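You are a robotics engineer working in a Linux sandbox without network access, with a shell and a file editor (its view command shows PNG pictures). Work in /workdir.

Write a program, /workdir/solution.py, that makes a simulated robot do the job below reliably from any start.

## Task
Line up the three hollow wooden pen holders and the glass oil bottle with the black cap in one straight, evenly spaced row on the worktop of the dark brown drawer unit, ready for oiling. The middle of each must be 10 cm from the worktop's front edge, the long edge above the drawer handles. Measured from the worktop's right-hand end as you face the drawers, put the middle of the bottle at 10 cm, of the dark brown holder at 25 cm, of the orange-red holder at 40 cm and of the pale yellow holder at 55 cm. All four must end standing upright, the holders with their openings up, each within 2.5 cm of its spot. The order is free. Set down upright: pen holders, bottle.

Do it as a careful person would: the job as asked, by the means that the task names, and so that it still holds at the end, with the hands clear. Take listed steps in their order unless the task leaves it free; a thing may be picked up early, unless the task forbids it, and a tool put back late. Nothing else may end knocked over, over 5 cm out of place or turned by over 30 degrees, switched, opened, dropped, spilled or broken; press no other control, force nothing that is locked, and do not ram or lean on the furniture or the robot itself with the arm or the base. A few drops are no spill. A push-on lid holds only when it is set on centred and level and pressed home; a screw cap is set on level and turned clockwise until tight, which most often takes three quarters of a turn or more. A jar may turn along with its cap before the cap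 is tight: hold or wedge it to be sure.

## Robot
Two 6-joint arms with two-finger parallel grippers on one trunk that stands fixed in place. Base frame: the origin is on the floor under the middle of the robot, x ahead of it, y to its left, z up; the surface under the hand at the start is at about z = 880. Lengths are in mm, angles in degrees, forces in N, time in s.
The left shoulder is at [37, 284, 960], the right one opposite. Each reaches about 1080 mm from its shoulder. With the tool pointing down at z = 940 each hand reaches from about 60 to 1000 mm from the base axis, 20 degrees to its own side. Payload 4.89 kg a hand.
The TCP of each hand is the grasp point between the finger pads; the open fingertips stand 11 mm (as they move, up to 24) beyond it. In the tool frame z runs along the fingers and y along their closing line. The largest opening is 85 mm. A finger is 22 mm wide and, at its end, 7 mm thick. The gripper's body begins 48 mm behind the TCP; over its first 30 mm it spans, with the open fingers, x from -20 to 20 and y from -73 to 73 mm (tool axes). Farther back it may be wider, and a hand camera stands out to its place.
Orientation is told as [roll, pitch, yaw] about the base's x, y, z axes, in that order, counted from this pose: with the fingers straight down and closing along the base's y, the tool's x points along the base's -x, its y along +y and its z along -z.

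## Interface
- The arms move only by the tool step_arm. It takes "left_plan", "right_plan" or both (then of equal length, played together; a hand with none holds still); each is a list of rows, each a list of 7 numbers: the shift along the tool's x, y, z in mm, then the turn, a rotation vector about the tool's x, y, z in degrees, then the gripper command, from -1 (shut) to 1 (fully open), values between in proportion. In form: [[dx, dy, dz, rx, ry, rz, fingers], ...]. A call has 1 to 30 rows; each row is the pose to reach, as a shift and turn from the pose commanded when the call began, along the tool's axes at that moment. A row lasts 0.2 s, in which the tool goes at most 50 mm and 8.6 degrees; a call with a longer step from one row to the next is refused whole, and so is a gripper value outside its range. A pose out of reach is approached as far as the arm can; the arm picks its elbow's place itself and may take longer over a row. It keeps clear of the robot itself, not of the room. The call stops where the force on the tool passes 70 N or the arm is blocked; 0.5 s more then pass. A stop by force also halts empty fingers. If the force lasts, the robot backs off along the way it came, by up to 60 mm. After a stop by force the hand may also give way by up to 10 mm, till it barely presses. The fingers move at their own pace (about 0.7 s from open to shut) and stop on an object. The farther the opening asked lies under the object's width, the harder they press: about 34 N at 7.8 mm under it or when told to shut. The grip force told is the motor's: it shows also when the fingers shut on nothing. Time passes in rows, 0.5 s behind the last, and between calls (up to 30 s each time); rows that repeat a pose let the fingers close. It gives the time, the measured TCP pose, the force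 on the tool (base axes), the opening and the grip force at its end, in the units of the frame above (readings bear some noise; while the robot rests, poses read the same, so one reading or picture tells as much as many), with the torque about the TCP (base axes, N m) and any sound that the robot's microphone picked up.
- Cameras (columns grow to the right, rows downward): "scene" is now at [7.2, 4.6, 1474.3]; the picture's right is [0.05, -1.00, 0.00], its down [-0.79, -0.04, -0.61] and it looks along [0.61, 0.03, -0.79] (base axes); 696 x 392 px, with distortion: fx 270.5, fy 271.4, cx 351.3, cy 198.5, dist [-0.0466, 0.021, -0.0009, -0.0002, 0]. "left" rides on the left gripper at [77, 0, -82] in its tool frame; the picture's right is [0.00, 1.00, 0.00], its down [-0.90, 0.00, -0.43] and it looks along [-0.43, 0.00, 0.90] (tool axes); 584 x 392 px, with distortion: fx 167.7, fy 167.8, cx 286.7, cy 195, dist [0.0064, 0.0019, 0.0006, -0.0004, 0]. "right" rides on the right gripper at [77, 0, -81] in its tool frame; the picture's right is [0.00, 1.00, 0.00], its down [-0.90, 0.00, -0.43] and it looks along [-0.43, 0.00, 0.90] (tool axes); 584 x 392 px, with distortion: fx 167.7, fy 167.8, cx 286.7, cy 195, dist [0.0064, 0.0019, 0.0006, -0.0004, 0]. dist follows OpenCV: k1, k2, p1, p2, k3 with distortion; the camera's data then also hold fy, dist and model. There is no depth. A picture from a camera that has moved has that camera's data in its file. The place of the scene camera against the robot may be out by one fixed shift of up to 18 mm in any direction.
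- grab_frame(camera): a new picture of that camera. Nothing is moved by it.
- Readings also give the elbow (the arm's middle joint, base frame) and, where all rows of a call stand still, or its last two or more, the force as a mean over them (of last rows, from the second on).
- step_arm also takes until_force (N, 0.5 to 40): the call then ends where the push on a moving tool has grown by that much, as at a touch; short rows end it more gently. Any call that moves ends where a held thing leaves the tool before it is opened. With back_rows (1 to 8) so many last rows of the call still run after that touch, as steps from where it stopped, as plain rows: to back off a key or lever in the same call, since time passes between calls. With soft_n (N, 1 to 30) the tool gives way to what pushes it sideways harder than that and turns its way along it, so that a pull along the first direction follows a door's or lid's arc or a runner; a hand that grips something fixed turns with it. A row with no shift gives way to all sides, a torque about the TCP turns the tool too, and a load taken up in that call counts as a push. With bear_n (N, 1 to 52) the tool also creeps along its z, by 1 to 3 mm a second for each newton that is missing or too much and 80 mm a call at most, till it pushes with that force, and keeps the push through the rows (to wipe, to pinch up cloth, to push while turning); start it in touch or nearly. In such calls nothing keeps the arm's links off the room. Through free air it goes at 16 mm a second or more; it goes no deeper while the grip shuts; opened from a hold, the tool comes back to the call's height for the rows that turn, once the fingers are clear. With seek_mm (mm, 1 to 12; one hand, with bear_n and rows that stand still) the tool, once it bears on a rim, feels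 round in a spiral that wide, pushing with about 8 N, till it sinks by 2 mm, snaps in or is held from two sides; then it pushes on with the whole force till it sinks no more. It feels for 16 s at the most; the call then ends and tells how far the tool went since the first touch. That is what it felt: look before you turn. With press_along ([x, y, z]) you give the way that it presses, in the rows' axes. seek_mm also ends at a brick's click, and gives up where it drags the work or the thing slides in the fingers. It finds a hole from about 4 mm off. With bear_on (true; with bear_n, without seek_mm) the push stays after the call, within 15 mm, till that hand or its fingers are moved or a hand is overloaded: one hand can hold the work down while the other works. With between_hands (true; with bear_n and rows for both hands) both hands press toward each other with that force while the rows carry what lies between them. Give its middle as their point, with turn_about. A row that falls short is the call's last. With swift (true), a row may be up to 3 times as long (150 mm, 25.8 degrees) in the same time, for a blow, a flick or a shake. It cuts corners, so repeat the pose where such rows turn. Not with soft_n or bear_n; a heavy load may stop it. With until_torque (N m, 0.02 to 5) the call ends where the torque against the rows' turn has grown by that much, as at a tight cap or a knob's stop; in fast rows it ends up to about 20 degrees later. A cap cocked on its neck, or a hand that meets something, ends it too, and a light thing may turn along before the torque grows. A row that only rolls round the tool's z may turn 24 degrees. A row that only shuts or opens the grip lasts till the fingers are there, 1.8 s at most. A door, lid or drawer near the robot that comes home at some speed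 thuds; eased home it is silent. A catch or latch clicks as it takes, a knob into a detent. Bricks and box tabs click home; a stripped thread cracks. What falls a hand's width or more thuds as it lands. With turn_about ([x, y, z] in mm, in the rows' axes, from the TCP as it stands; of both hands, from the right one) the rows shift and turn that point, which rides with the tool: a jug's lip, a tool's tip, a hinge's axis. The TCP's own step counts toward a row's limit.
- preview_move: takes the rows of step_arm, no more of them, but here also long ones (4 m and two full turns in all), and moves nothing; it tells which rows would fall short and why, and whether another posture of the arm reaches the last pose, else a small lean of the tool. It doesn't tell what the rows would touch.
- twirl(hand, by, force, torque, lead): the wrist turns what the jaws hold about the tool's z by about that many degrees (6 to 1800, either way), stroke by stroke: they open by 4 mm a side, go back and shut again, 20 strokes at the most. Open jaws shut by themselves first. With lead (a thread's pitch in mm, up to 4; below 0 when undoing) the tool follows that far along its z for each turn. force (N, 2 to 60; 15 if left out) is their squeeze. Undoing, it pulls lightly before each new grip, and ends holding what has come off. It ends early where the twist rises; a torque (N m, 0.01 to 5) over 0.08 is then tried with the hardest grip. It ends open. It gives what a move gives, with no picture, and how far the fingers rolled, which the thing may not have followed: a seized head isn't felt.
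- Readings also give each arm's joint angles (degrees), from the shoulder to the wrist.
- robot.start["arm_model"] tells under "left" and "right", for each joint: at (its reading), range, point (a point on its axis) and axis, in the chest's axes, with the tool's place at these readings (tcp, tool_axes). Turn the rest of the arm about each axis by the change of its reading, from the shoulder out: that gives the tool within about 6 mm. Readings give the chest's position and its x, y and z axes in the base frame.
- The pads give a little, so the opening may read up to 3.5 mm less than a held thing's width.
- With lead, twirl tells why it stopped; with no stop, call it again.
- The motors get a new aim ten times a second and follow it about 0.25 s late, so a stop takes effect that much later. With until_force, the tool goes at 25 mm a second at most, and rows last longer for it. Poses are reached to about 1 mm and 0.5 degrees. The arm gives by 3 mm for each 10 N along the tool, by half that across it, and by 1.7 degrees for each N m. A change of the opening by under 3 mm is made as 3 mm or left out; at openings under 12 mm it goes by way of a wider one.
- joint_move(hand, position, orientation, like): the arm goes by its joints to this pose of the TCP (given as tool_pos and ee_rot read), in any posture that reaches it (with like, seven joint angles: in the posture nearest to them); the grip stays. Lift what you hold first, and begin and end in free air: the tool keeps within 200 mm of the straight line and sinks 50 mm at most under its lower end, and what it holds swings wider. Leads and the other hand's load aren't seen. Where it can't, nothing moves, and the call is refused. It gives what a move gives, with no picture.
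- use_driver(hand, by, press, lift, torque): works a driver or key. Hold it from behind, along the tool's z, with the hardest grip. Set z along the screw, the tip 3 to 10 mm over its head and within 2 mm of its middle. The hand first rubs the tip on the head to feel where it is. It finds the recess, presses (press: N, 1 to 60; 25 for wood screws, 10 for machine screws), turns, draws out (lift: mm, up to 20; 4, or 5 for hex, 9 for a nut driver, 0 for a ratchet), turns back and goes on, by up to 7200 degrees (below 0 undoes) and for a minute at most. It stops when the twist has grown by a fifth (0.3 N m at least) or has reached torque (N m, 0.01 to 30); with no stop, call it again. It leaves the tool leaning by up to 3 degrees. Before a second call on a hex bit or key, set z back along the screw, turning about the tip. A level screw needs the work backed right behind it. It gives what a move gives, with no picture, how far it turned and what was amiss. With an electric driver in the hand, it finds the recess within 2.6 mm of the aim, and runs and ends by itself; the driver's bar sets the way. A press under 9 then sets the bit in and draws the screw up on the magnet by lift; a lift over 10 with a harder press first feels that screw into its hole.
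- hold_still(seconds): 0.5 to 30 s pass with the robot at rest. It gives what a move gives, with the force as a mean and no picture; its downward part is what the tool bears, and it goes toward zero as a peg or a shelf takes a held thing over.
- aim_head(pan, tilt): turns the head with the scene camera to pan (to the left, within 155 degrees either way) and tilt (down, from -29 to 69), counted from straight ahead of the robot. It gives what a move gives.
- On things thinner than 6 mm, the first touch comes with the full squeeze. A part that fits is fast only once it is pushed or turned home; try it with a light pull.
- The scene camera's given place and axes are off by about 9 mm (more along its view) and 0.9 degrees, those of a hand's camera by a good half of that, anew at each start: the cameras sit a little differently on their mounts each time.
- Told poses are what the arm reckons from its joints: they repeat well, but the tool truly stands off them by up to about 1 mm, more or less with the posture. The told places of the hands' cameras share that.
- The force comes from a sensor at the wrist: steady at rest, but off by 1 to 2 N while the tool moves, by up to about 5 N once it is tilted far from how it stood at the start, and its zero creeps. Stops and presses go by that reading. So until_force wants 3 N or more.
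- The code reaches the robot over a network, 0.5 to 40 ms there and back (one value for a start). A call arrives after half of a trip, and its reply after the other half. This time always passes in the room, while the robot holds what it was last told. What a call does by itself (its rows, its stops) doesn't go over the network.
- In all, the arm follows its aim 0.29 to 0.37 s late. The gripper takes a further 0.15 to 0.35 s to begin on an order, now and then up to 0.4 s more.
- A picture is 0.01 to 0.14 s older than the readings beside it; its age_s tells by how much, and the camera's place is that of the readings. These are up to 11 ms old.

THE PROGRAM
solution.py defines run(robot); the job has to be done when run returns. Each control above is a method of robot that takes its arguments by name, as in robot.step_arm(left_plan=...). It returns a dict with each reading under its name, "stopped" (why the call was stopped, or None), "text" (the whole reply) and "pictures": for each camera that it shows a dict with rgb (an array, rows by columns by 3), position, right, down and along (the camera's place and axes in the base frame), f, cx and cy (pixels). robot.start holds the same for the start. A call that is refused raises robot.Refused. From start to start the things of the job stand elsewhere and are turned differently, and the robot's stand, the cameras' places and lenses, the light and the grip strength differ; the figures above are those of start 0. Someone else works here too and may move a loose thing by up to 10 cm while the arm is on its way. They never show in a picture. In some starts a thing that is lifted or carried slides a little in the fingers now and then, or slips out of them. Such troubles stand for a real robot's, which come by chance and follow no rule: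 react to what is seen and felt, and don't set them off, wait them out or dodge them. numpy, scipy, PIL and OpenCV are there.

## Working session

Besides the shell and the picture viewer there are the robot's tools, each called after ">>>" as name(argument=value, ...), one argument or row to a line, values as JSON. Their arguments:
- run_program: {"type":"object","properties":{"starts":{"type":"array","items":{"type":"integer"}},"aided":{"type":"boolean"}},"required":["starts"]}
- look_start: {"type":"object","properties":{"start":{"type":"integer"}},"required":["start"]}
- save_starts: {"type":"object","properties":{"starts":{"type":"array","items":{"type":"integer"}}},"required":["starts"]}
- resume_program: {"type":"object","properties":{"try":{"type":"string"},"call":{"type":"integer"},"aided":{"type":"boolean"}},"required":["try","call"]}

Start 0 reads:
t: 0.0
left_tool_pos: [521.2, 205.8, 1116.1]
left_ee_rot: [0.0, 0.0, 0.0]
left_ft_force: [0.0, 0.0, 0.0]
left_torque: [0.0, 0.0, 0.0]
left_grip_width: 85.1
left_gripper_force: 0.1
left_joint angles: [9.6, -0.1, 0.0, 94.0, 93.9, 90.0, 9.7]
left_elbow: [57.8, 413.0, 1384.9]
right_tool_pos: [536.4, -163.3, 1160.0]
right_ee_rot: [0.0, 0.0, 0.0]
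right_ft_force: [0.0, 0.0, 0.0]
right_torque: [0.0, 0.0, 0.0]
right_grip_width: 85.1
right_gripper_force: 0.0
right_joint angles: [14.0, 4.4, 0.0, 82.9, 87.3, 90.0, 14.0]
right_elbow: [90.1, -405.1, 1384.0]
chest position: [-0.0, 0.0, 960.1]
chest axes: [[1.0, 0.0, 0.0], [0.0, 1.0, 0.0], [0.0, 0.0, 1.0]]
head pan, tilt: [2.8, 52.6]
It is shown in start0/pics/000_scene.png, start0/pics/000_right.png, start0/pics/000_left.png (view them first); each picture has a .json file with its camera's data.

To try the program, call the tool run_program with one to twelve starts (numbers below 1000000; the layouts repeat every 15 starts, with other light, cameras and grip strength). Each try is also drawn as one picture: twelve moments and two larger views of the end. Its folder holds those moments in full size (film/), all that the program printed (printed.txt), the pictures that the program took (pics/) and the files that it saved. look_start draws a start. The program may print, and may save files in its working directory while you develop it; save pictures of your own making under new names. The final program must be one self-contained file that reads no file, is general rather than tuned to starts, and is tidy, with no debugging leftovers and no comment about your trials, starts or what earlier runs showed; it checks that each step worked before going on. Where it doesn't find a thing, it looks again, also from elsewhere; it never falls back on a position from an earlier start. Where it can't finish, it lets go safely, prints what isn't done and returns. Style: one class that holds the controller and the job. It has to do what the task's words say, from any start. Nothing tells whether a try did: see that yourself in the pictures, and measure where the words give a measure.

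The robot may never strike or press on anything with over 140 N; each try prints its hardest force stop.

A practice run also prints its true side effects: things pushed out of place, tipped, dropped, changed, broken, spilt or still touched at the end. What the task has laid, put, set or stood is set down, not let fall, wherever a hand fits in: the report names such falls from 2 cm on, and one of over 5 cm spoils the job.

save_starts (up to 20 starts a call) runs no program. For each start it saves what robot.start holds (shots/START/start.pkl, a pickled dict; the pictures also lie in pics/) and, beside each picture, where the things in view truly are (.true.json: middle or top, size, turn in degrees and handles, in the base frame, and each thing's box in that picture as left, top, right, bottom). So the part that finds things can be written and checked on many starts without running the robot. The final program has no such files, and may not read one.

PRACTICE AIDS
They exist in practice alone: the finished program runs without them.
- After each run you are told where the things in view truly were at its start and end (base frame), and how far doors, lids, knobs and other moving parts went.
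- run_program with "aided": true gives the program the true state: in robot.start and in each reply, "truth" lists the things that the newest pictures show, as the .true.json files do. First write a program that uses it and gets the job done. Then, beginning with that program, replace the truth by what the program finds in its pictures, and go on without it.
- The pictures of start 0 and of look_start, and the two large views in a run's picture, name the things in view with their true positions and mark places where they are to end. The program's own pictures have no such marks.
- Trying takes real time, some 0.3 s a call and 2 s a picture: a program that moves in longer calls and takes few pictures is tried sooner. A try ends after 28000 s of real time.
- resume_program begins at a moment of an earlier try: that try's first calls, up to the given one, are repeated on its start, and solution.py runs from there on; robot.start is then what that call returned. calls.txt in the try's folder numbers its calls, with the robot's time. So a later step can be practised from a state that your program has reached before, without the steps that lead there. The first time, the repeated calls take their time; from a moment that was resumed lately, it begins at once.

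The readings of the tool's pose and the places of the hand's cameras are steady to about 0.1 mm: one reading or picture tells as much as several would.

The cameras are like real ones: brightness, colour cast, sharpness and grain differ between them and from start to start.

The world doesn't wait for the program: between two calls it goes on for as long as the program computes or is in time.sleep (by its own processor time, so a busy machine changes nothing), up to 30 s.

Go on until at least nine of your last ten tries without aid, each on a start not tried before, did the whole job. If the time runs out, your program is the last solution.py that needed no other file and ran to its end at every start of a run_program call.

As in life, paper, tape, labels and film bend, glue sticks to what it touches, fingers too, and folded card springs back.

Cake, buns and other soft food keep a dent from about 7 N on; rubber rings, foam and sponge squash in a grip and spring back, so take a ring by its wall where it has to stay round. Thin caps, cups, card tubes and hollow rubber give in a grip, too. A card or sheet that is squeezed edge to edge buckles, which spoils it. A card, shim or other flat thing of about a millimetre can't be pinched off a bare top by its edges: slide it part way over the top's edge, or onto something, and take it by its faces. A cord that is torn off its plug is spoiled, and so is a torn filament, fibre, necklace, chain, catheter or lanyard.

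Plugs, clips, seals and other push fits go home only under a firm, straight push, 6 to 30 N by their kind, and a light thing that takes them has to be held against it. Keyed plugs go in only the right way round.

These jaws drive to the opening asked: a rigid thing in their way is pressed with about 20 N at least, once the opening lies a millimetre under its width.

```bash
cd /workdir; ls -laR . | head -50; cat start0/pics/*.json; nproc; free -g; python3 -c "import cv2, scipy, numpy, sys; print(cv2.__version__, scipy.__version__, numpy.__version__, sys.version)"; pip list 2>/dev/null
```

```text
.:
total 16
drwxr-xr-x  4 agent agent 4096 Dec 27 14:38 .
drwxr-xr-x 22 root  root  4096 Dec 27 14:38 ..
drwxr-xr-x  2 agent agent 4096 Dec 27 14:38 pics
drwxr-xr-x  3 agent agent 4096 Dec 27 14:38 start0

./pics:
total 8
drwxr-xr-x 2 agent agent 4096 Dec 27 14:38 .
drwxr-xr-x 4 agent agent 4096 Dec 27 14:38 ..

./start0:
total 12
drwxr-xr-x 3 agent agent 4096 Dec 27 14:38 .
drwxr-xr-x 4 agent agent 4096 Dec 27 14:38 ..
drwxr-xr-x 2 agent agent 4096 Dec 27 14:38 pics

./start0/pics:
total 1056
drwxr-xr-x 2 agent agent   4096 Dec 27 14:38 .
drwxr-xr-x 3 agent agent   4096 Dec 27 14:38 ..
-rw-r--r-- 1 agent agent    272 Jan  1  1970 000_left.json
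-rw-r--r-- 1 agent agent 357170 Jan  1  1970 000_left.png
-rw-r--r-- 1 agent agent    272 Jan  1  1970 000_right.json
-rw-r--r-- 1 agent agent 320499 Jan  1  1970 000_right.png
-rw-r--r-- 1 agent agent    270 Jan  1  1970 000_scene.json
-rw-r--r-- 1 agent agent 373659 Jan  1  1970 000_scene.png
{"position": [443.4, 206.2, 1197.1], "right": [-0.0008, 1.0, -0.0002], "down": [0.9022, 0.0008, 0.4313], "along": [0.4313, 0.0001, -0.9022], "f": 167.7, "cx": 286.7, "cy": 195.0, "fy": 167.8, "dist": [0.0064, 0.0019, 0.0006, -0.0004, 0], "model": "radial", "age_s": 0.032}{"position": [459.3, -162.8, 1241.9], "right": [-0.0002, 1.0, 0.0003], "down": [0.9022, 0.0001, 0.4313], "along": [0.4313, 0.0003, -0.9022], "f": 167.7, "cx": 286.7, "cy": 195.0, "fy": 167.8, "dist": [0.0064, 0.0019, 0.0006, -0.0004, 0], "model": "radial", "age_s": 0.049}{"position": [7.2, 4.6, 1474.3], "right": [0.0494, -0.9988, 0.0], "down": [-0.7932, -0.0393, -0.6077], "along": [0.607, 0.0301, -0.7942], "f": 270.5, "cx": 351.3, "cy": 198.5, "fy": 271.4, "dist": [-0.0466, 0.021, -0.0009, -0.0002, 0], "model": "radial", "age_s": 0.042}2
               total        used        free      shared  buff/cache   available
Mem:               3           0           3           0           0           3
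Swap:              0           0           0
4.12.0 1.16.1 2.3.5 3.13.15 (main, Aug  5 2026, 12:25:43) [GCC 15.3.0]
```

View /workdir/start0/pics/000_scene.png

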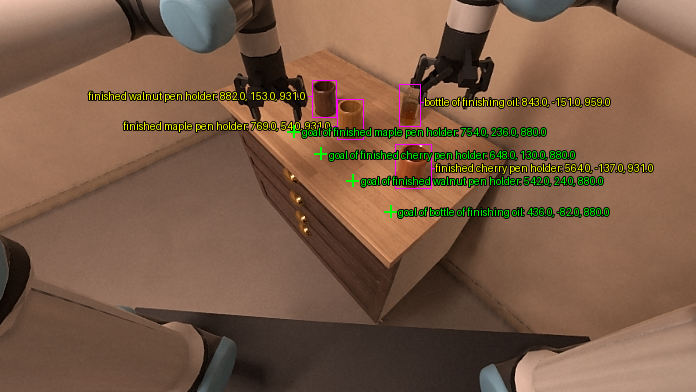

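View /workdir/start0/pics/000_left.png

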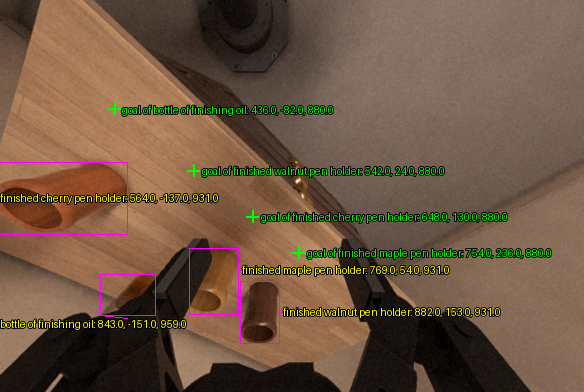

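View /workdir/start0/pics/000_right.png

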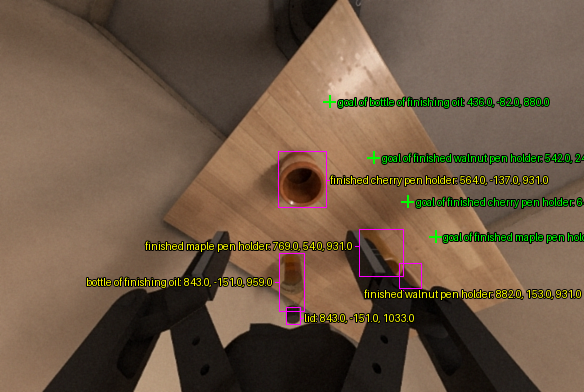

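>>> save_starts(
  starts=[0,1,2,3,4,5,6,7,8,9,10,11,12,13,14,15,16,17,18,19],
)

```text
shots/0: start.pkl, pics/000_scene.true.json, pics/000_right.true.json, pics/000_left.true.json
shots/1: start.pkl, pics/000_scene.true.json, pics/000_right.true.json, pics/000_left.true.json
shots/2: start.pkl, pics/000_scene.true.json, pics/000_right.true.json, pics/000_left.true.json
shots/3: start.pkl, pics/000_scene.true.json, pics/000_right.true.json, pics/000_left.true.json
shots/4: start.pkl, pics/000_scene.true.json, pics/000_right.true.json, pics/000_left.true.json
shots/5: start.pkl, pics/000_scene.true.json, pics/000_right.true.json, pics/000_left.true.json
shots/6: start.pkl, pics/000_scene.true.json, pics/000_right.true.json, pics/000_left.true.json
shots/7: start.pkl, pics/000_scene.true.json, pics/000_right.true.json, pics/000_left.true.json
shots/8: start.pkl, pics/000_scene.true.json, pics/000_right.true.json, pics/000_left.true.json
shots/9: start.pkl, pics/000_scene.true.json, pics/000_right.true.json, pics/000_left.true.json
shots/10: start.pkl, pics/000_scene.true.json, pics/000_right.true.json, pics/000_left.true.json
shots/11: start.pkl, pics/000_scene.true.json, pics/000_right.true.json, pics/000_left.true.json
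shots/12: start.pkl, pics/000_scene.true.json, pics/000_right.true.json, pics/000_left.true.json
shots/13: start.pkl, pics/000_scene.true.json, pics/000_right.true.json, pics/000_left.true.json
shots/14: start.pkl, pics/000_scene.true.json, pics/000_right.true.json, pics/000_left.true.json
shots/15: start.pkl, pics/000_scene.true.json, pics/000_right.true.json, pics/000_left.true.json
shots/16: start.pkl, pics/000_scene.true.json, pics/000_right.true.json, pics/000_left.true.json
shots/17: start.pkl, pics/000_scene.true.json, pics/000_right.true.json, pics/000_left.true.json
shots/18: start.pkl, pics/000_scene.true.json, pics/000_right.true.json, pics/000_left.true.json
shots/19: start.pkl, pics/000_scene.true.json, pics/000_right.true.json, pics/000_left.true.json
```

```bash
cd /workdir; ls shots/0 shots/0/pics; cat shots/0/pics/000_scene.true.json; echo; python3 -c "
import pickle, numpy as np
d=pickle.load(open('shots/0/start.pkl','rb'))
for k,v in d.items():
    if k=='pictures':
        for c,p in v.items():
            print(c,{a:(b if a!='rgb' else (b.shape,b.dtype)) for a,b in p.items()})
    else: print(k,':',v)
"
```

```text
shots/0:
pics
start.pkl

shots/0/pics:
000_left.json
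000_left.png
000_left.true.json
000_right.json
000_right.png
000_right.true.json
000_scene.json
000_scene.png
000_scene.true.json
{"time_s": 0.0, "things": [{"name": "finished maple pen holder", "centre": [769.0, 54.0, 931.0], "size": [82.0, 82.0, 102.0], "yaw": 135.0, "tilt": 0, "foot_top_z": [880.0, 982.0], "box": [337, 99, 363, 139]}, {"name": "far drawer unit worktop", "top": [846.0, 74.0, 880.0], "size": [992.0, 560.0], "yaw": -135.0}, {"name": "finished cherry pen holder", "centre": [564.0, -137.0, 931.0], "size": [82.0, 82.0, 102.0], "yaw": 135.0, "tilt": 0, "foot_top_z": [880.0, 982.0], "box": [395, 144, 431, 188]}, {"name": "finished walnut pen holder", "centre": [882.0, 153.0, 931.0], "size": [82.0, 82.0, 102.0], "yaw": 135.0, "tilt": 0, "foot_top_z": [880.0, 982.0], "box": [312, 80, 336, 117]}, {"name": "bottle of finishing oil", "centre": [843.0, -151.0, 959.0], "size": [60.0, 60.0, 158.0], "yaw": 62.0, "tilt": 0, "foot_top_z": [880.0, 1038.0], "box": [399, 84, 420, 126]}, {"name": "lid", "centre": [843.0, -151.0, 1033.0], "size": [30.0, 30.0, 16.0], "yaw": 62.0, "tilt": 0, "foot_top_z": [1025.0, 1041.0]}]}
stopped : None
text : t: 0.0
left_tool_pos: [521.2, 205.8, 1116.1]
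left_ee_rot: [0.0, 0.0, 0.0]
left_ft_force: [0.0, 0.0, 0.0]
left_torque: [0.0, 0.0, 0.0]
left_grip_width: 85.1
left_gripper_force: 0.1
left_joint angles: [9.6, -0.1, 0.0, 94.0, 93.9, 90.0, 9.7]
left_elbow: [57.8, 413.0, 1384.9]
right_tool_pos: [536.4, -163.3, 1160.0]
right_ee_rot: [0.0, 0.0, 0.0]
right_ft_force: [0.0, 0.0, 0.0]
right_torque: [0.0, 0.0, 0.0]
right_grip_width: 85.1
right_gripper_force: 0.0
right_joint angles: [14.0, 4.4, 0.0, 82.9, 87.3, 90.0, 14.0]
right_elbow: [90.1, -405.1, 1384.0]
chest position: [-0.0, 0.0, 960.1]
chest axes: [[1.0, 0.0, 0.0], [0.0, 1.0, 0.0], [0.0, 0.0, 1.0]]
head pan, tilt: [2.8, 52.6]
t : 0.0
left_tool_pos : [521.2, 205.8, 1116.1]
left_ee_rot : [0.0, 0.0, 0.0]
left_ft_force : [0.0, 0.0, 0.0]
left_torque : [0.0, 0.0, 0.0]
left_grip_width : 85.1
left_gripper_force : 0.1
left_joint angles : [9.6, -0.1, 0.0, 94.0, 93.9, 90.0, 9.7]
left_elbow : [57.8, 413.0, 1384.9]
right_tool_pos : [536.4, -163.3, 1160.0]
right_ee_rot : [0.0, 0.0, 0.0]
right_ft_force : [0.0, 0.0, 0.0]
right_torque : [0.0, 0.0, 0.0]
right_grip_width : 85.1
right_gripper_force : 0.0
right_joint angles : [14.0, 4.4, 0.0, 82.9, 87.3, 90.0, 14.0]
right_elbow : [90.1, -405.1, 1384.0]
chest position : [-0.0, 0.0, 960.1]
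chest axes : [[1.0, 0.0, 0.0], [0.0, 1.0, 0.0], [0.0, 0.0, 1.0]]
head pan, tilt : [2.8, 52.6]
scene {'position': array([   7.2,    4.6, 1474.3]), 'right': array([ 0.0494, -0.9988,  0.    ]), 'down': array([-0.7932, -0.0393, -0.6077]), 'along': array([ 0.607 ,  0.0301, -0.7942]), 'f': 270.5, 'cx': 351.3, 'cy': 198.5, 'fy': 271.4, 'dist': array([-0.0466,  0.021 , -0.0009, -0.0002,  0.    ]), 'model': 'radial', 'age_s': 0.042, 'rgb': ((392, 696, 3), dtype('uint8'))}
right {'position': array([ 459.3, -162.8, 1241.9]), 'right': array([-2.e-04,  1.e+00,  3.e-04]), 'down': array([9.022e-01, 1.000e-04, 4.313e-01]), 'along': array([ 4.313e-01,  3.000e-04, -9.022e-01]), 'f': 167.7, 'cx': 286.7, 'cy': 195.0, 'fy': 167.8, 'dist': array([ 0.0064,  0.0019,  0.0006, -0.0004,  0.    ]), 'model': 'radial', 'age_s': 0.049, 'rgb': ((392, 584, 3), dtype('uint8'))}
left {'position': array([ 443.4,  206.2, 1197.1]), 'right': array([-8.e-04,  1.e+00, -2.e-04]), 'down': array([9.022e-01, 8.000e-04, 4.313e-01]), 'along': array([ 4.313e-01,  1.000e-04, -9.022e-01]), 'f': 167.7, 'cx': 286.7, 'cy': 195.0, 'fy': 167.8, 'dist': array([ 0.0064,  0.0019,  0.0006, -0.0004,  0.    ]), 'model': 'radial', 'age_s': 0.032, 'rgb': ((392, 584, 3), dtype('uint8'))}
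arm_model : {'left': {'at': [9.62, -0.08, 0.0, 94.02, 93.94, 89.96, 9.66], 'range': [[-170.0, 170.0], [-95.0, 112.0], [0.0, 0.0], [2.0, 164.0], [-66.0, 273.0], [-170.0, 170.0], [-175.0, 175.0]], 'point': [[60.0, 420.0, 0.0], [36.9, 283.9, 0.0], [36.9, 283.9, 0.0], [58.2, 413.2, 425.0], [443.8, 347.8, 398.1], [422.6, 222.6, 398.1], [521.2, 205.8, 298.1]], 'axis': [[0.0, 0.0, -1.0], [0.1671, 0.9859, 0.0], [0.0, 0.0, 0.0], [0.1671, 0.9859, 0.0], [-0.1671, -0.9859, 0.0], [0.9859, -0.1671, 0.0001], [0.0, 0.0006, 1.0]], 'slides': [False, False, False, False, False, False, False], 'tcp': [521.2, 205.7, 156.0], 'tool_axes': [[-1.0, -0.0007, 0.0], [-0.0007, 1.0, -0.0006], [0.0, -0.0006, -1.0]]}, 'right': {'at': [13.98, 4.39, 0.0, 82.92, 87.33, 90.02, 13.97], 'range': [[-170.0, 170.0], [-95.0, 112.0], [0.0, 0.0], [2.0, 164.0], [-66.0, 273.0], [-170.0, 170.0], [-175.0, 175.0]], 'point': [[60.0, -420.0, 0.0], [26.7, -286.1, 0.0], [26.7, -286.1, 0.0], [89.9, -405.4, 423.8], [469.8, -310.7, 442.2], [439.1, -187.5, 442.2], [536.2, -163.3, 342.2]], 'axis': [[0.0, 0.0, 1.0], [-0.2417, 0.9704, 0.0], [0.0, 0.0, 0.0], [-0.2417, 0.9704, 0.0], [0.2417, -0.9704, 0.0], [-0.9704, -0.2417, -0.0004], [0.0005, -0.0002, -1.0]], 'slides': [False, False, False, False, False, False, False], 'tcp': [536.3, -163.4, 200.2], 'tool_axes': [[-1.0, -0.0002, -0.0005], [-0.0002, 1.0, -0.0002], [0.0005, -0.0002, -1.0]]}}
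```

```bash
cd /workdir; mkdir -p dev; cat > dev/mont.py <<'E'
import pickle, numpy as np, cv2, sys
def mont(ids,cam,name,cols=3):
    ims=[]
    for i in ids:
        d=pickle.load(open(f'shots/{i}/start.pkl','rb'))
        im=d['pictures'][cam]['rgb'][:,:,::-1].copy()
        cv2.putText(im,str(i),(5,25),0,0.9,(0,255,0),2)
        ims.append(im)
    while len(ims)%cols: ims.append(np.zeros_like(ims[0]))
    cv2.imwrite(name,np.vstack([np.hstack(ims[r:r+cols]) for r in range(0,len(ims),cols)]))
mont(range(0,6),'scene','dev/m0.png',2)
mont(range(6,12),'scene','dev/m1.png',2)
mont(range(12,18),'scene','dev/m2.png',2)
E
python3 dev/mont.py
```

```text
(no output)
```

View /workdir/dev/m0.png

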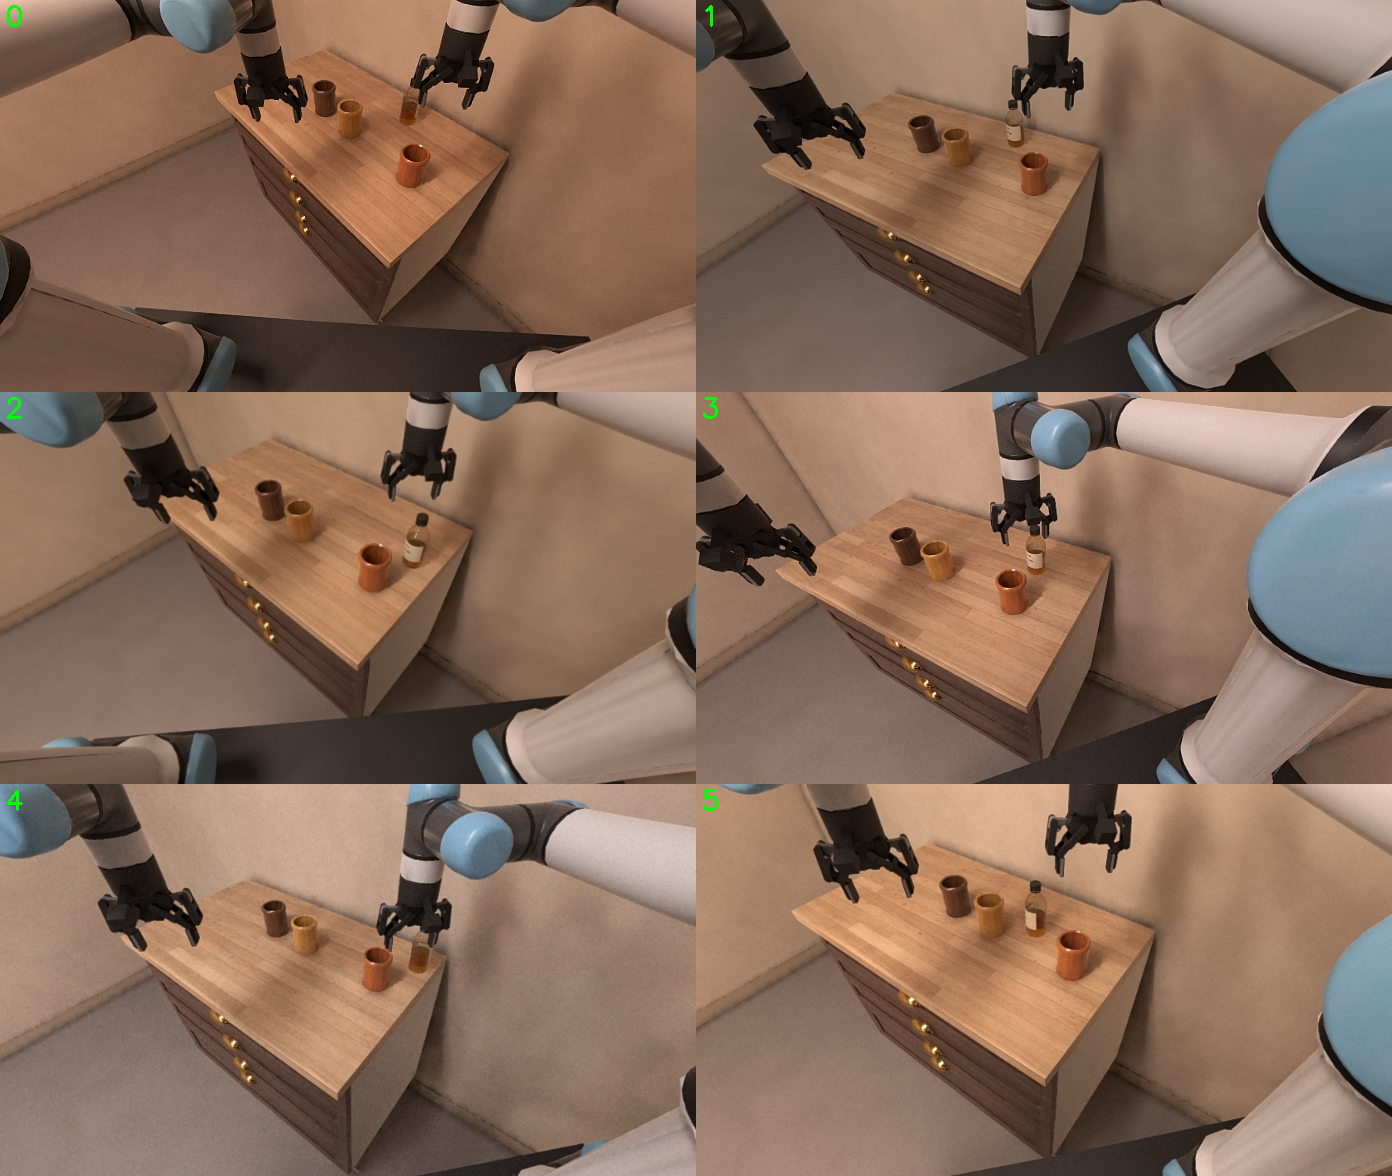

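View /workdir/dev/m1.png

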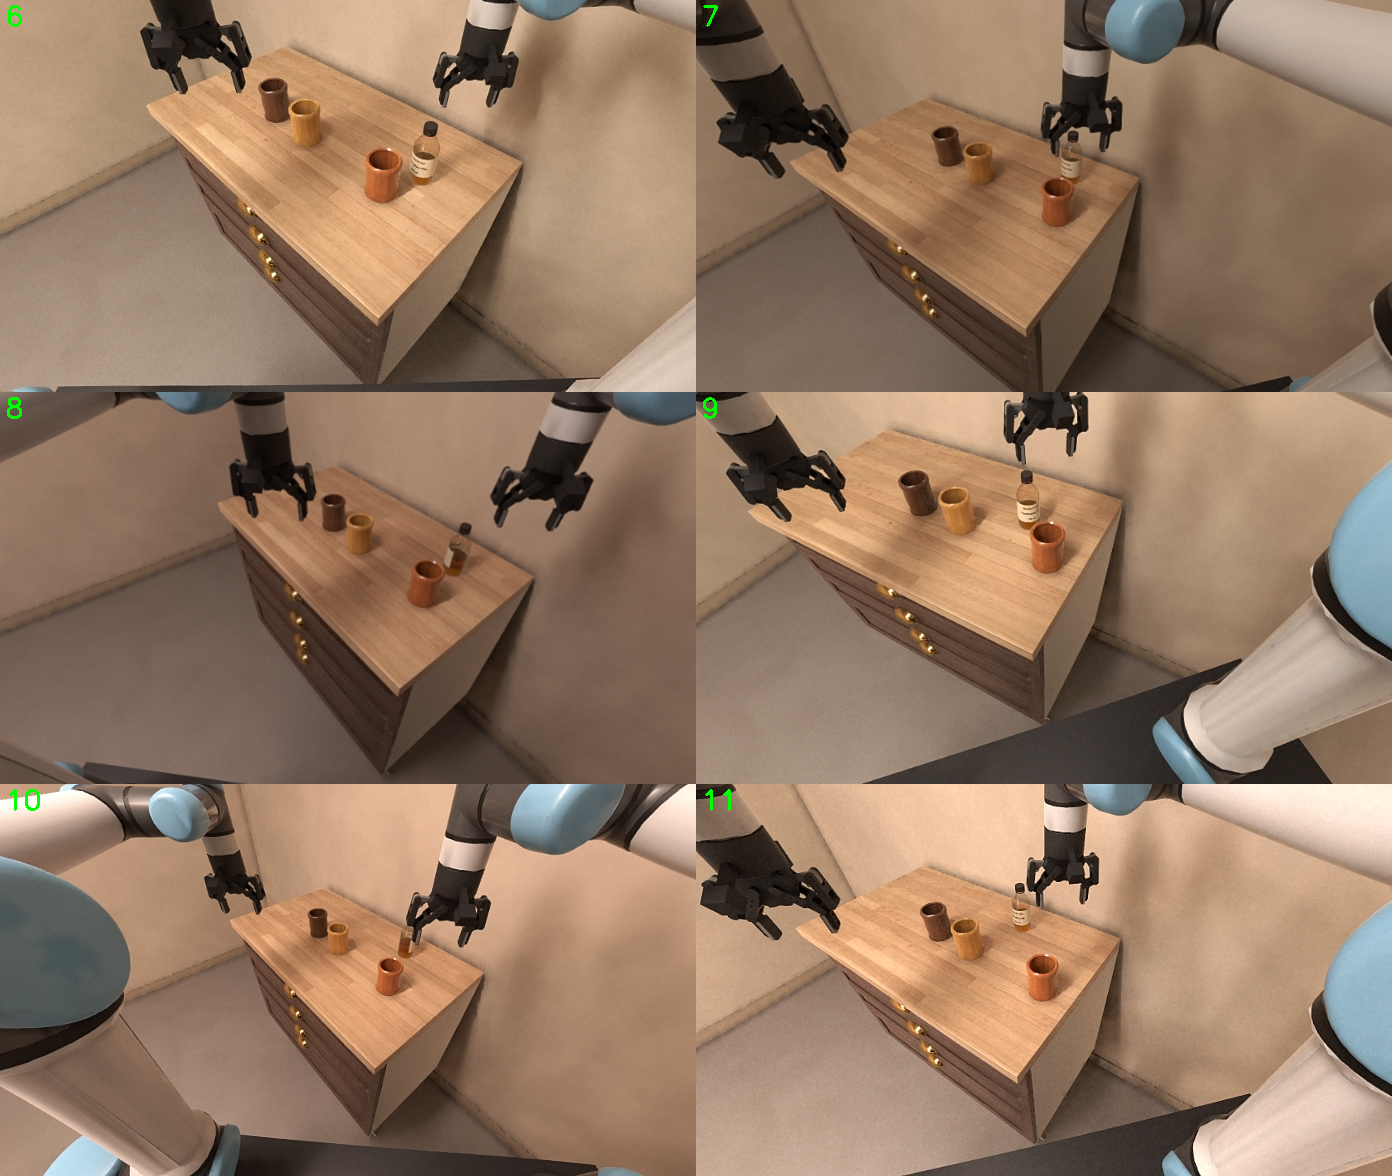

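View /workdir/dev/m2.png

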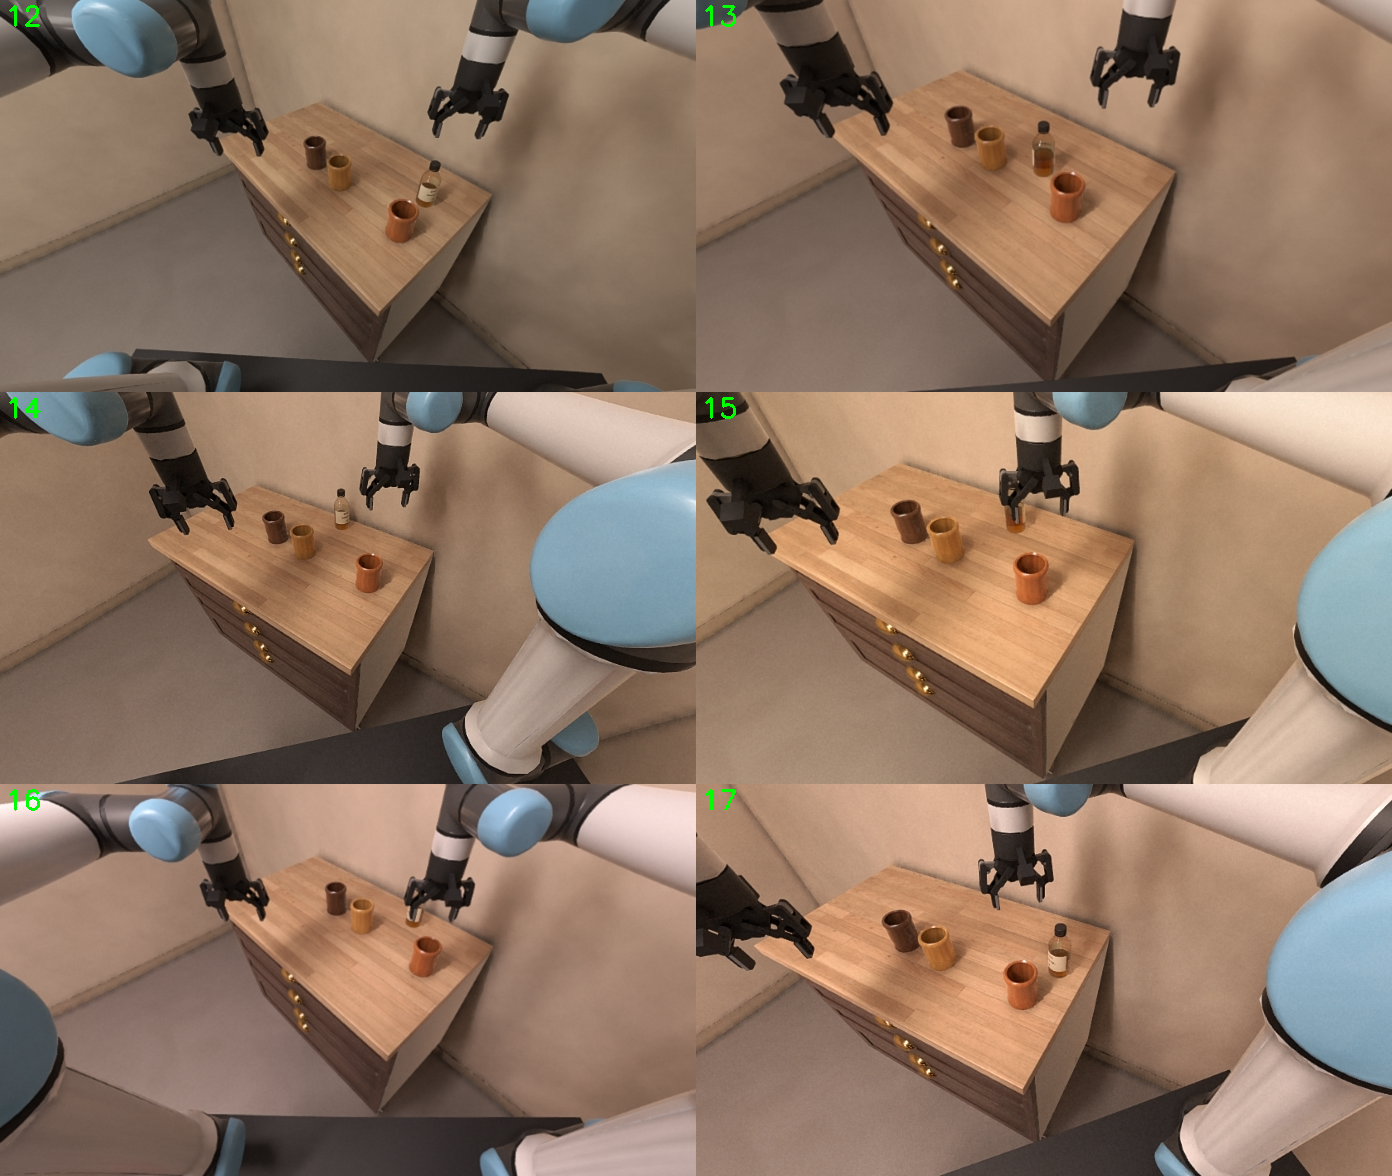

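```bash
cd /workdir; python3 -c "
import json,pickle
for i in range(20):
    T={}
    for c in ['scene','left','right']:
        for t in json.load(open(f'shots/{i}/pics/000_{c}.true.json'))['things']: T[t['name']]=t
    d=pickle.load(open(f'shots/{i}/start.pkl','rb'))
    print(i,d['left_tool_pos'],d['right_tool_pos'],d['head pan, tilt'],d['chest position'],d['pictures']['scene']['position'], d['pictures']['scene']['f'],d['pictures']['left']['f'])
    for n in sorted(T):
        t=T[n]; print('    ',n[:26],t.get('centre',t.get('top')),t['size'],t['yaw'])
" | sed 's/\.0//g'
```

```text
0 [521.2, 205.8, 1116.1] [536.4, -163.3, 1160] [2.8, 52.6] [-0, 0, 960.1] [   7.2    4.6 1474.3] 270.5 167.7
     bottle of finishing oil [843, -151, 959] [60, 60, 158] 62
     far drawer unit worktop [846, 74, 880] [992, 560] -135
     finished cherry pen holder [564, -137, 931] [82, 82, 102] 135
     finished maple pen holder [769, 54, 931] [82, 82, 102] 135
     finished walnut pen holder [882, 153, 931] [82, 82, 102] 135
     lid [843, -151, 1033] [30, 30, 16] 62
1 [520, 208.3, 1153.6] [515, -221.4, 1176.6] [-19.3, 46.4] [-0, 0.1, 959.9] [   9.7  -33.4 1484.8] 285.4 167.7
     bottle of finishing oil [822, -212, 959] [60, 60, 158] 178
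     far drawer unit worktop [846, 74, 880] [992, 560] -135
     finished cherry pen holder [587, -205, 931] [82, 82, 102] 135
     finished maple pen holder [792, -14, 931] [82, 82, 102] 135
     finished walnut pen holder [905, 85, 931] [82, 82, 102] 135
     lid [822, -212, 1033] [30, 30, 16] 178
2 [485.4, 280.3, 1127.7] [528.8, -185.6, 1117.1] [-4.8, 53.1] [0, 0.1, 960] [   6.2   -7.8 1473.4] 286.7 167.7
     bottle of finishing oil [547, -226, 959] [60, 60, 158] 171
     far drawer unit worktop [810, 109, 880] [992, 560] -135
     finished cherry pen holder [486, -104, 931] [82, 82, 102] 135
     finished maple pen holder [691, 87, 931] [82, 82, 102] 135
     finished walnut pen holder [804, 186, 931] [82, 82, 102] 135
     lid [547, -226, 1033] [30, 30, 16] 171
3 [537.7, 356.8, 1134.5] [545.4, -130.6, 1107] [-17.1, 45.5] [-0.1, 0.1, 960] [  12.   -30.  1486.4] 280.2 167.7
     bottle of finishing oil [676, -185, 959] [60, 60, 158] 179
     finished cherry pen holder [549, -81, 931] [82, 82, 102] 135
     finished maple pen holder [754, 110, 931] [82, 82, 102] 135
     finished walnut pen holder [868, 209, 931] [82, 82, 102] 135
     lid [676, -185, 1033] [30, 30, 16] 179
4 [506.8, 239.6, 1175] [512.6, -226.3, 1113.2] [-8.1, 43.6] [-0.1, -0.1, 959.9] [  17.7  -14.8 1489.8] 303.5 167.7
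     bottle of finishing oil [690, -335, 959] [60, 60, 158] 58
     far drawer unit worktop [881, 109, 880] [992, 560] -135
     finished cherry pen holder [645, -192, 931] [82, 82, 102] 135
     finished maple pen holder [850, -1, 931] [82, 82, 102] 135
     finished walnut pen holder [963, 98, 931] [82, 82, 102] 135
     lid [690, -335, 1033] [30, 30, 16] 58
5 [532.5, 175.4, 1183.2] [527.4, -190.2, 1199.4] [-10.9, 47.6] [0, -0.2, 960] [  12.1  -18.8 1482.7] 332.6 167.7
     bottle of finishing oil [750, -129, 959] [60, 60, 158] 146
     far drawer unit worktop [846, 74, 880] [992, 560] -135
     finished cherry pen holder [577, -195, 931] [82, 82, 102] 135
     finished maple pen holder [782, -4, 931] [82, 82, 102] 135
     finished walnut pen holder [895, 95, 931] [82, 82, 102] 135
     lid [750, -129, 1033] [30, 30, 16] 146
6 [509.7, 232.9, 1197.6] [594.2, -225.6, 1108.6] [-1.1, 49.2] [0.2, 0, 959.9] [  11.8   -1.8 1479.8] 335.8 167.7
     bottle of finishing oil [607, -168, 959] [60, 60, 158] -144
     far drawer unit worktop [810, 109, 880] [992, 560] -135
     finished cherry pen holder [565, -66, 931] [82, 82, 102] 135
     finished maple pen holder [770, 125, 931] [82, 82, 102] 135
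     finished walnut pen holder [883, 224, 931] [82, 82, 102] 135
     lid [607, -168, 1033] [30, 30, 16] -144
7 [491.2, 270.1, 1195.1] [528.9, -185, 1150.1] [-10.8, 42.2] [0, -0.1, 960] [  18.5  -19.9 1492.5] 318 167.7
     bottle of finishing oil [762, -235, 959] [60, 60, 158] -156
     far drawer unit worktop [881, 109, 880] [992, 560] -135
     finished cherry pen holder [615, -163, 931] [82, 82, 102] 135
     finished maple pen holder [820, 28, 931] [82, 82, 102] 135
     finished walnut pen holder [933, 127, 931] [82, 82, 102] 135
     lid [762, -235, 1033] [30, 30, 16] -156
8 [526.4, 191.2, 1184] [539.3, -264.4, 1194] [5.9, 43.4] [-0.1, -0.1, 960] [  18.4   10.8 1490.2] 311.3 167.7
     bottle of finishing oil [762, -234, 959] [60, 60, 158] 117
     finished cherry pen holder [636, -136, 931] [82, 82, 102] 135
     finished maple pen holder [841, 55, 931] [82, 82, 102] 135
     finished walnut pen holder [955, 154, 931] [82, 82, 102] 135
     lid [762, -234, 1033] [30, 30, 16] 117
9 [561.3, 251.2, 1123.7] [530.8, -180.5, 1171.1] [-16.4, 52.7] [-0.1, -0.1, 960.1] [   3.2  -26.3 1474. ] 307.5 167.7
     bottle of finishing oil [677, -175, 959] [60, 60, 158] -88
     far drawer unit worktop [846, 74, 880] [992, 560] -135
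     finished cherry pen holder [521, -180, 931] [82, 82, 102] 135
     finished maple pen holder [726, 11, 931] [82, 82, 102] 135
     finished walnut pen holder [839, 110, 931] [82, 82, 102] 135
     lid [677, -175, 1033] [30, 30, 16] -88
10 [622.7, 354.3, 1156] [450.7, -148.2, 1197.6] [4.3, 44.2] [-0, 0, 959.9] [  17.6    7.9 1488.7] 246.2 167.7
     bottle of finishing oil [817, -157, 959] [60, 60, 158] 36
     finished cherry pen holder [622, -80, 931] [82, 82, 102] 135
     finished maple pen holder [827, 111, 931] [82, 82, 102] 135
     finished walnut pen holder [940, 210, 931] [82, 82, 102] 135
     lid [817, -157, 1033] [30, 30, 16] 36
11 [468.7, 307.7, 1195.4] [538.2, -157.2, 1149.4] [-12.2, 46.4] [-0.1, 0, 960.1] [  13.   -21.5 1484.7] 281.7 167.7
     bottle of finishing oil [822, -98, 959] [60, 60, 158] -131
     far drawer unit worktop [846, 144, 880] [992, 560] -135
     finished cherry pen holder [522, -109, 931] [82, 82, 102] 135
     finished maple pen holder [727, 82, 931] [82, 82, 102] 135
     finished walnut pen holder [840, 181, 931] [82, 82, 102] 135
     lid [822, -98, 1033] [30, 30, 16] -131
12 [480.9, 288.3, 1165.1] [525.5, -196, 1195.3] [2.5, 46.1] [0.2, 0.1, 959.9] [  15.6    4.5 1485.2] 246.5 167.7
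     bottle of finishing oil [616, -202, 959] [60, 60, 158] -48
     far drawer unit worktop [810, 109, 880] [992, 560] -135
     finished cherry pen holder [486, -104, 931] [82, 82, 102] 135
     finished maple pen holder [691, 87, 931] [82, 82, 102] 135
     finished walnut pen holder [804, 186, 931] [82, 82, 102] 135
     lid [616, -202, 1033] [30, 30, 16] -48
13 [484.5, 283, 1181.8] [523.9, -199.7, 1195.1] [-3.4, 46.6] [-0.1, -0, 959.9] [  14.9   -6.1 1484.3] 310.4 167.7
     bottle of finishing oil [687, -56, 959] [60, 60, 158] 91
     far drawer unit worktop [810, 109, 880] [992, 560] -135
     finished cherry pen holder [530, -101, 931] [82, 82, 102] 135
     finished maple pen holder [735, 90, 931] [82, 82, 102] 135
     finished walnut pen holder [848, 189, 931] [82, 82, 102] 135
     lid [687, -56, 1033] [30, 30, 16] 91
14 [525.5, 195.5, 1187.7] [590.8, -231.8, 1159] [-10.5, 47.2] [0, -0.2, 959.7] [  12.6  -18.2 1483.3] 256.3 167.7
     bottle of finishing oil [923, -164, 959] [60, 60, 158] -40
     far drawer unit worktop [846, 74, 880] [992, 560] -135
     finished cherry pen holder [571, -189, 931] [82, 82, 102] 135
     finished maple pen holder [776, 2, 931] [82, 82, 102] 135
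     finished walnut pen holder [889, 101, 931] [82, 82, 102] 135
     lid [923, -164, 1033] [30, 30, 16] -40
15 [504, 245.8, 1174.8] [538.6, -154.4, 1134.6] [-15, 46.6] [-0.1, -0.1, 959.9] [  11.7  -26.2 1484.4] 330.2 167.7
     bottle of finishing oil [843, -151, 959] [60, 60, 158] 62
     far drawer unit worktop [846, 74, 880] [992, 560] -135
     finished cherry pen holder [564, -137, 931] [82, 82, 102] 135
     finished maple pen holder [769, 54, 931] [82, 82, 102] 135
     finished walnut pen holder [882, 153, 931] [82, 82, 102] 135
     lid [843, -151, 1033] [30, 30, 16] 62
16 [552.8, 292.6, 1108.1] [532.9, -174.3, 1123.7] [0.5, 49.9] [-0.2, -0.2, 960.1] [1900e+01 8000e-01 1.4788e+03] 256.2 167.7
     bottle of finishing oil [822, -212, 959] [60, 60, 158] 178
     far drawer unit worktop [846, 74, 880] [992, 560] -135
     finished cherry pen holder [587, -205, 931] [82, 82, 102] 135
     finished maple pen holder [792, -14, 931] [82, 82, 102] 135
     finished walnut pen holder [905, 85, 931] [82, 82, 102] 135
     lid [822, -212, 1033] [30, 30, 16] 178
17 [504.1, 314, 1147.5] [545.6, -127.1, 1139.9] [-18, 49.7] [0, 0.1, 959.9] [   6.4  -30.  1479.1] 285.9 167.7
     bottle of finishing oil [547, -226, 959] [60, 60, 158] 171
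     finished cherry pen holder [486, -104, 931] [82, 82, 102] 135
     finished maple pen holder [691, 87, 931] [82, 82, 102] 135
     finished walnut pen holder [804, 186, 931] [82, 82, 102] 135
     lid [547, -226, 1033] [30, 30, 16] 171
18 [508.9, 234.8, 1190.8] [452.1, -143.9, 1206.3] [4.2, 46.1] [-0, 0, 960] [  15.6    7.4 1485.3] 321.4 167.7
     bottle of finishing oil [676, -185, 959] [60, 60, 158] 179
     finished cherry pen holder [549, -81, 931] [82, 82, 102] 135
     finished maple pen holder [754, 110, 931] [82, 82, 102] 135
     finished walnut pen holder [868, 209, 931] [82, 82, 102] 135
     lid [676, -185, 1033] [30, 30, 16] 179
19 [505.9, 241.3, 1132] [503.5, -245.4, 1114.4] [-9.1, 50.9] [0, -0.1, 960] [   9.5  -15.3 1475.7] 277.6 167.7
     bottle of finishing oil [690, -335, 959] [60, 60, 158] 58
     far drawer unit worktop [881, 109, 880] [992, 560] -135
     finished cherry pen holder [645, -192, 931] [82, 82, 102] 135
     finished maple pen holder [850, -1, 931] [82, 82, 102] 135
     finished walnut pen holder [963, 98, 931] [82, 82, 102] 135
     lid [690, -335, 1033] [30, 30, 16] 58
```

```bash
cd /workdir; cat > dev/base.py <<'E'
import numpy as np, pickle, time
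from scipy.spatial.transform import Rotation as Rot
DOWN=np.diag([-1.,1,-1])
def rpy(r,p,y): return Rot.from_euler('xyz',[r,p,y],degrees=True).as_matrix()@DOWN
def ori(yaw,tilt=0): return Rot.from_euler('z',yaw,degrees=True).as_matrix()@Rot.from_euler('y',-tilt,degrees=True).as_matrix()@DOWN
class B:
    def __init__(s,robot):
        s.r=robot; s.last=robot.start; s.g={'left':1.,'right':1.}; s.shots=[]
    def pose(s,h): return np.array(s.last[h+'_tool_pos'],float), rpy(*s.last[h+'_ee_rot'])
    def go(s,h,p,R=None,g=None,v=40,**kw):
        p0,R0=s.pose(h)
        if R is None: R=R0
        if g is not None: s.g[h]=g
        d=R0.T@(np.array(p,float)-p0); w=Rot.from_matrix(R0.T@R).as_rotvec(degrees=True)
        n=int(max(1,np.ceil(np.linalg.norm(d)/v),np.ceil(np.linalg.norm(w)/8)))
        assert n<=30,n
        rows=[[*(d*k/n),*(w*k/n),s.g[h]] for k in range(1,n+1)]
        t=time.time()
        s.last=s.r.step_arm(**{h+'_plan':[[float(x) for x in r] for r in rows]},**kw)
        p1,R1=s.pose(h)
        print('go',h,np.round(p),'err',np.round(p1-p,1),np.round(Rot.from_matrix(R1.T@R).magnitude()*57.3,2),s.last['stopped'],list(s.last.get('pictures',{})),'t',s.last['t'],'F',s.last[h+'_ft_force'],'T',s.last[h+'_torque'],'w',s.last[h+'_grip_width'],s.last[h+'_gripper_force'],'q',s.last[h+'_joint angles'])
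        return s.last
    def shot(s,c,tag=''):
        r=s.r.grab_frame(camera=c)
        s.shots.append(dict(cam=c,tag=tag,pic=r['pictures'][c],state={k:v for k,v in s.last.items() if k not in('pictures','text','arm_model')},truth=r.get('truth')))
        return r
    def save(s): pickle.dump(s.shots,open('shots.pkl','wb'))
E
cat dev/base.py > solution.py; cat >> solution.py <<'E'
def run(robot):
    b=B(robot)
    print(robot.start['truth'])
    r=b.go('left',[350,420,1250],ori(0))
    print(r['text']); print(r.keys())
    b.go('right',[350,-420,1250],ori(0))
    r=b.shot('scene','clear'); print(r['text']); print(r.keys())
    r=robot.aim_head(pan=0,tilt=40); print(r['text']); print(r.keys(), list(r['pictures']))
    b.shot('scene','clear2')
    b.go('right',[564,-137,1200],ori(0)); b.shot('right','above')
    b.go('right',[564,-137,1100],ori(0)); b.shot('right','above')
    b.go('right',[564,-137,1030],ori(0)); b.shot('right','above')
    b.go('right',[564+77,-137,1030],ori(0)); b.shot('right','above')
    b.go('right',[564,-137,1100],ori(0))
    b.go('right',[480,-137,1050],ori(0,45)); b.shot('right','side')
    b.go('right',[480,-137,1050],ori(0,0))
    b.go('right',[700,-151,1100],ori(0,30)); b.shot('right','bottle')
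    b.go('right',[780,-151,1060],ori(0,45)); b.shot('right','bottle')
    b.go('right',[790,-151,1060],ori(0,20)); b.shot('right','bottle')
    b.go('right',[600,-151,1200],ori(0,0))
    print(robot.preview_move(right_plan=[[-500,0,0,0,0,0,1]]))
    b.save()
E
```

```text
(no output)
```

>>> run_program(
  starts=[0],
  aided=true,
)

```text
start 0: the program ran to its end; ended at 24 s after 25 calls; force stops 0; side effects: none; picture: runs/002_start0/film.png
truly, at the start (base frame, mm): finished maple pen holder middle [769.0, 54.0, 931.0], turned 135.0 degrees; far drawer unit worktop top [846.0, 74.0, 880.0], turned -135.0 degrees; finished cherry pen holder middle [564.0, -137.0, 931.0], turned 135.0 degrees; finished walnut pen holder middle [882.0, 153.0, 931.0], turned 135.0 degrees; bottle of finishing oil middle [843.0, -151.0, 959.0], turned 62.0 degrees; lid middle [843.0, -151.0, 1033.0], turned 62.0 degrees
truly, at the end (base frame, mm): finished maple pen holder middle [769.0, 54.0, 931.0], turned 135.0 degrees; far drawer unit worktop top [846.0, 74.0, 880.0], turned -135.0 degrees; finished cherry pen holder middle [564.0, -137.0, 931.0], turned 135.0 degrees; finished walnut pen holder middle [882.0, 153.0, 931.0], turned 135.0 degrees; bottle of finishing oil middle [843.0, -151.0, 959.0], turned 62.0 degrees; lid middle [843.0, -151.0, 1033.0], turned 62.0 degrees
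truly, parts that move: top far drawer unit drawer slides from 0 (shut) to 445 (open) mm: 0 at the start, 0 to 0 on the way, 0 at the end
1 F [0.2, 0.5, 0.1] T [-0.07, 0.03, 0.01] w 85.1 0.1 q [14.0, 20.7, 0.0, 81.9, 102.5, 90.0, 14.0]
go right [ 564 -137 1100] err [ 0.3 -0.1 -0.6] 0.32 None [] t 13.4 F [0.0, 0.1, 0.0] T [-0.01, 0.01, -0.01] w 85.1 0.0 q [15.9, 9.6, 0.0, 86.0, 95.9, 90.0, 15.9]
go right [ 480 -137 1050] err [-0.2 -0.1  0.4] 0.28 None [] t 15.3 F [2.1, -0.7, 0.2] T [0.06, 0.29, 0.15] w 85.1 0.2 q [27.6, -5.8, 0.0, 131.2, 166.8, 108.9, 20.4]
go right [ 480 -137 1050] err [0.1 0.1 0. ] 0.36 None [] t 17.3 F [0.2, 0.0, 0.1] T [0.01, 0.03, 0.0] w 85.1 0.1 q [18.8, 0.9, 0.0, 102.8, 104.0, 90.3, 18.8]
go right [ 700 -151 1100] err [ 0.5 -0.5 -1. ] 0.41 None [] t 19.2 F [0.9, -0.6, 0.3] T [0.06, 0.11, 0.09] w 85.1 0.0 q [14.1, 14.5, 0.0, 91.8, 135.2, 97.0, 12.4]
go right [ 780 -151 1060] err [-0.7 -0.3  0.1] 0.18 None [] t 20.5 F [1.6, -0.7, 0.2] T [0.04, 0.18, 0.17] w 85.1 0.0 q [13.5, 24.8, 0.0, 93.3, 162.3, 99.7, 9.7]
go right [ 790 -151 1060] err [ 0.9  0.2 -0.2] 0.34 None [] t 22.0 F [1.0, -0.8, 0.5] T [0.1, 0.16, 0.07] w 85.1 0.0 q [11.5, 29.5, 0.0, 71.9, 121.3, 93.9, 10.8]
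go right [ 600 -151 1200] err [-0.2  0.3  1. ] 0.3 None [] t 23.9 F [0.1, -0.1, -0.3] T [0.04, 0.01, 0.0] w 85.1 0.0 q [13.7, 13.9, 0.0, 65.8, 79.9, 90.2, 13.6]
{'stopped': None, 'text': 'right hand would fall short: row 1 (row 1: joint 3 at its end (1 is at the shoulder); short by 316.0 mm and 0.0 degrees; no clear posture reaches the last pose from here)', 'right hand would fall short': 'row 1 (row 1: joint 3 at its end (1 is at the shoulder); short by 316.0 mm and 0.0 degrees; no clear posture reaches the last pose from here)', 'truth': [{'name': 'finished maple pen holder', 'centre': [769.0, 54.0, 931.0], 'size': [82.0, 82.0, 102.0], 'yaw': 135.0, 'tilt': 0, 'foot_top_z': [880.0, 982.0]}, {'name': 'far drawer unit worktop', 'top': [846.0, 74.0, 880.0], 'size': [992.0, 560.0], 'yaw': -135.0}, {'name': 'finished cherry pen holder', 'centre': [564.0, -137.0, 931.0], 'size': [82.0, 82.0, 102.0], 'yaw': 135.0, 'tilt': 0, 'foot_top_z': [880.0, 982.0]}, {'name': 'finished walnut pen holder', 'centre': [882.0, 153.0, 931.0], 'size': [82.0, 82.0, 102.0], 'yaw': 135.0, 'tilt': 0, 'foot_top_z': [880.0, 982.0]}, {'name': 'bottle of finishing oil', 'centre': [843.0, -151.0, 959.0], 'size': [60.0, 60.0, 158.0], 'yaw': 62.0, 'tilt': 0, 'foot_top_z': [880.0, 1038.0]}, {'name': 'lid', 'centre': [843.0, -151.0, 1033.0], 'size': [30.0, 30.0, 16.0], 'yaw': 62.0, 'tilt': 0, 'foot_top_z': [1025.0, 1041.0]}], 'pictures': {}}
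```

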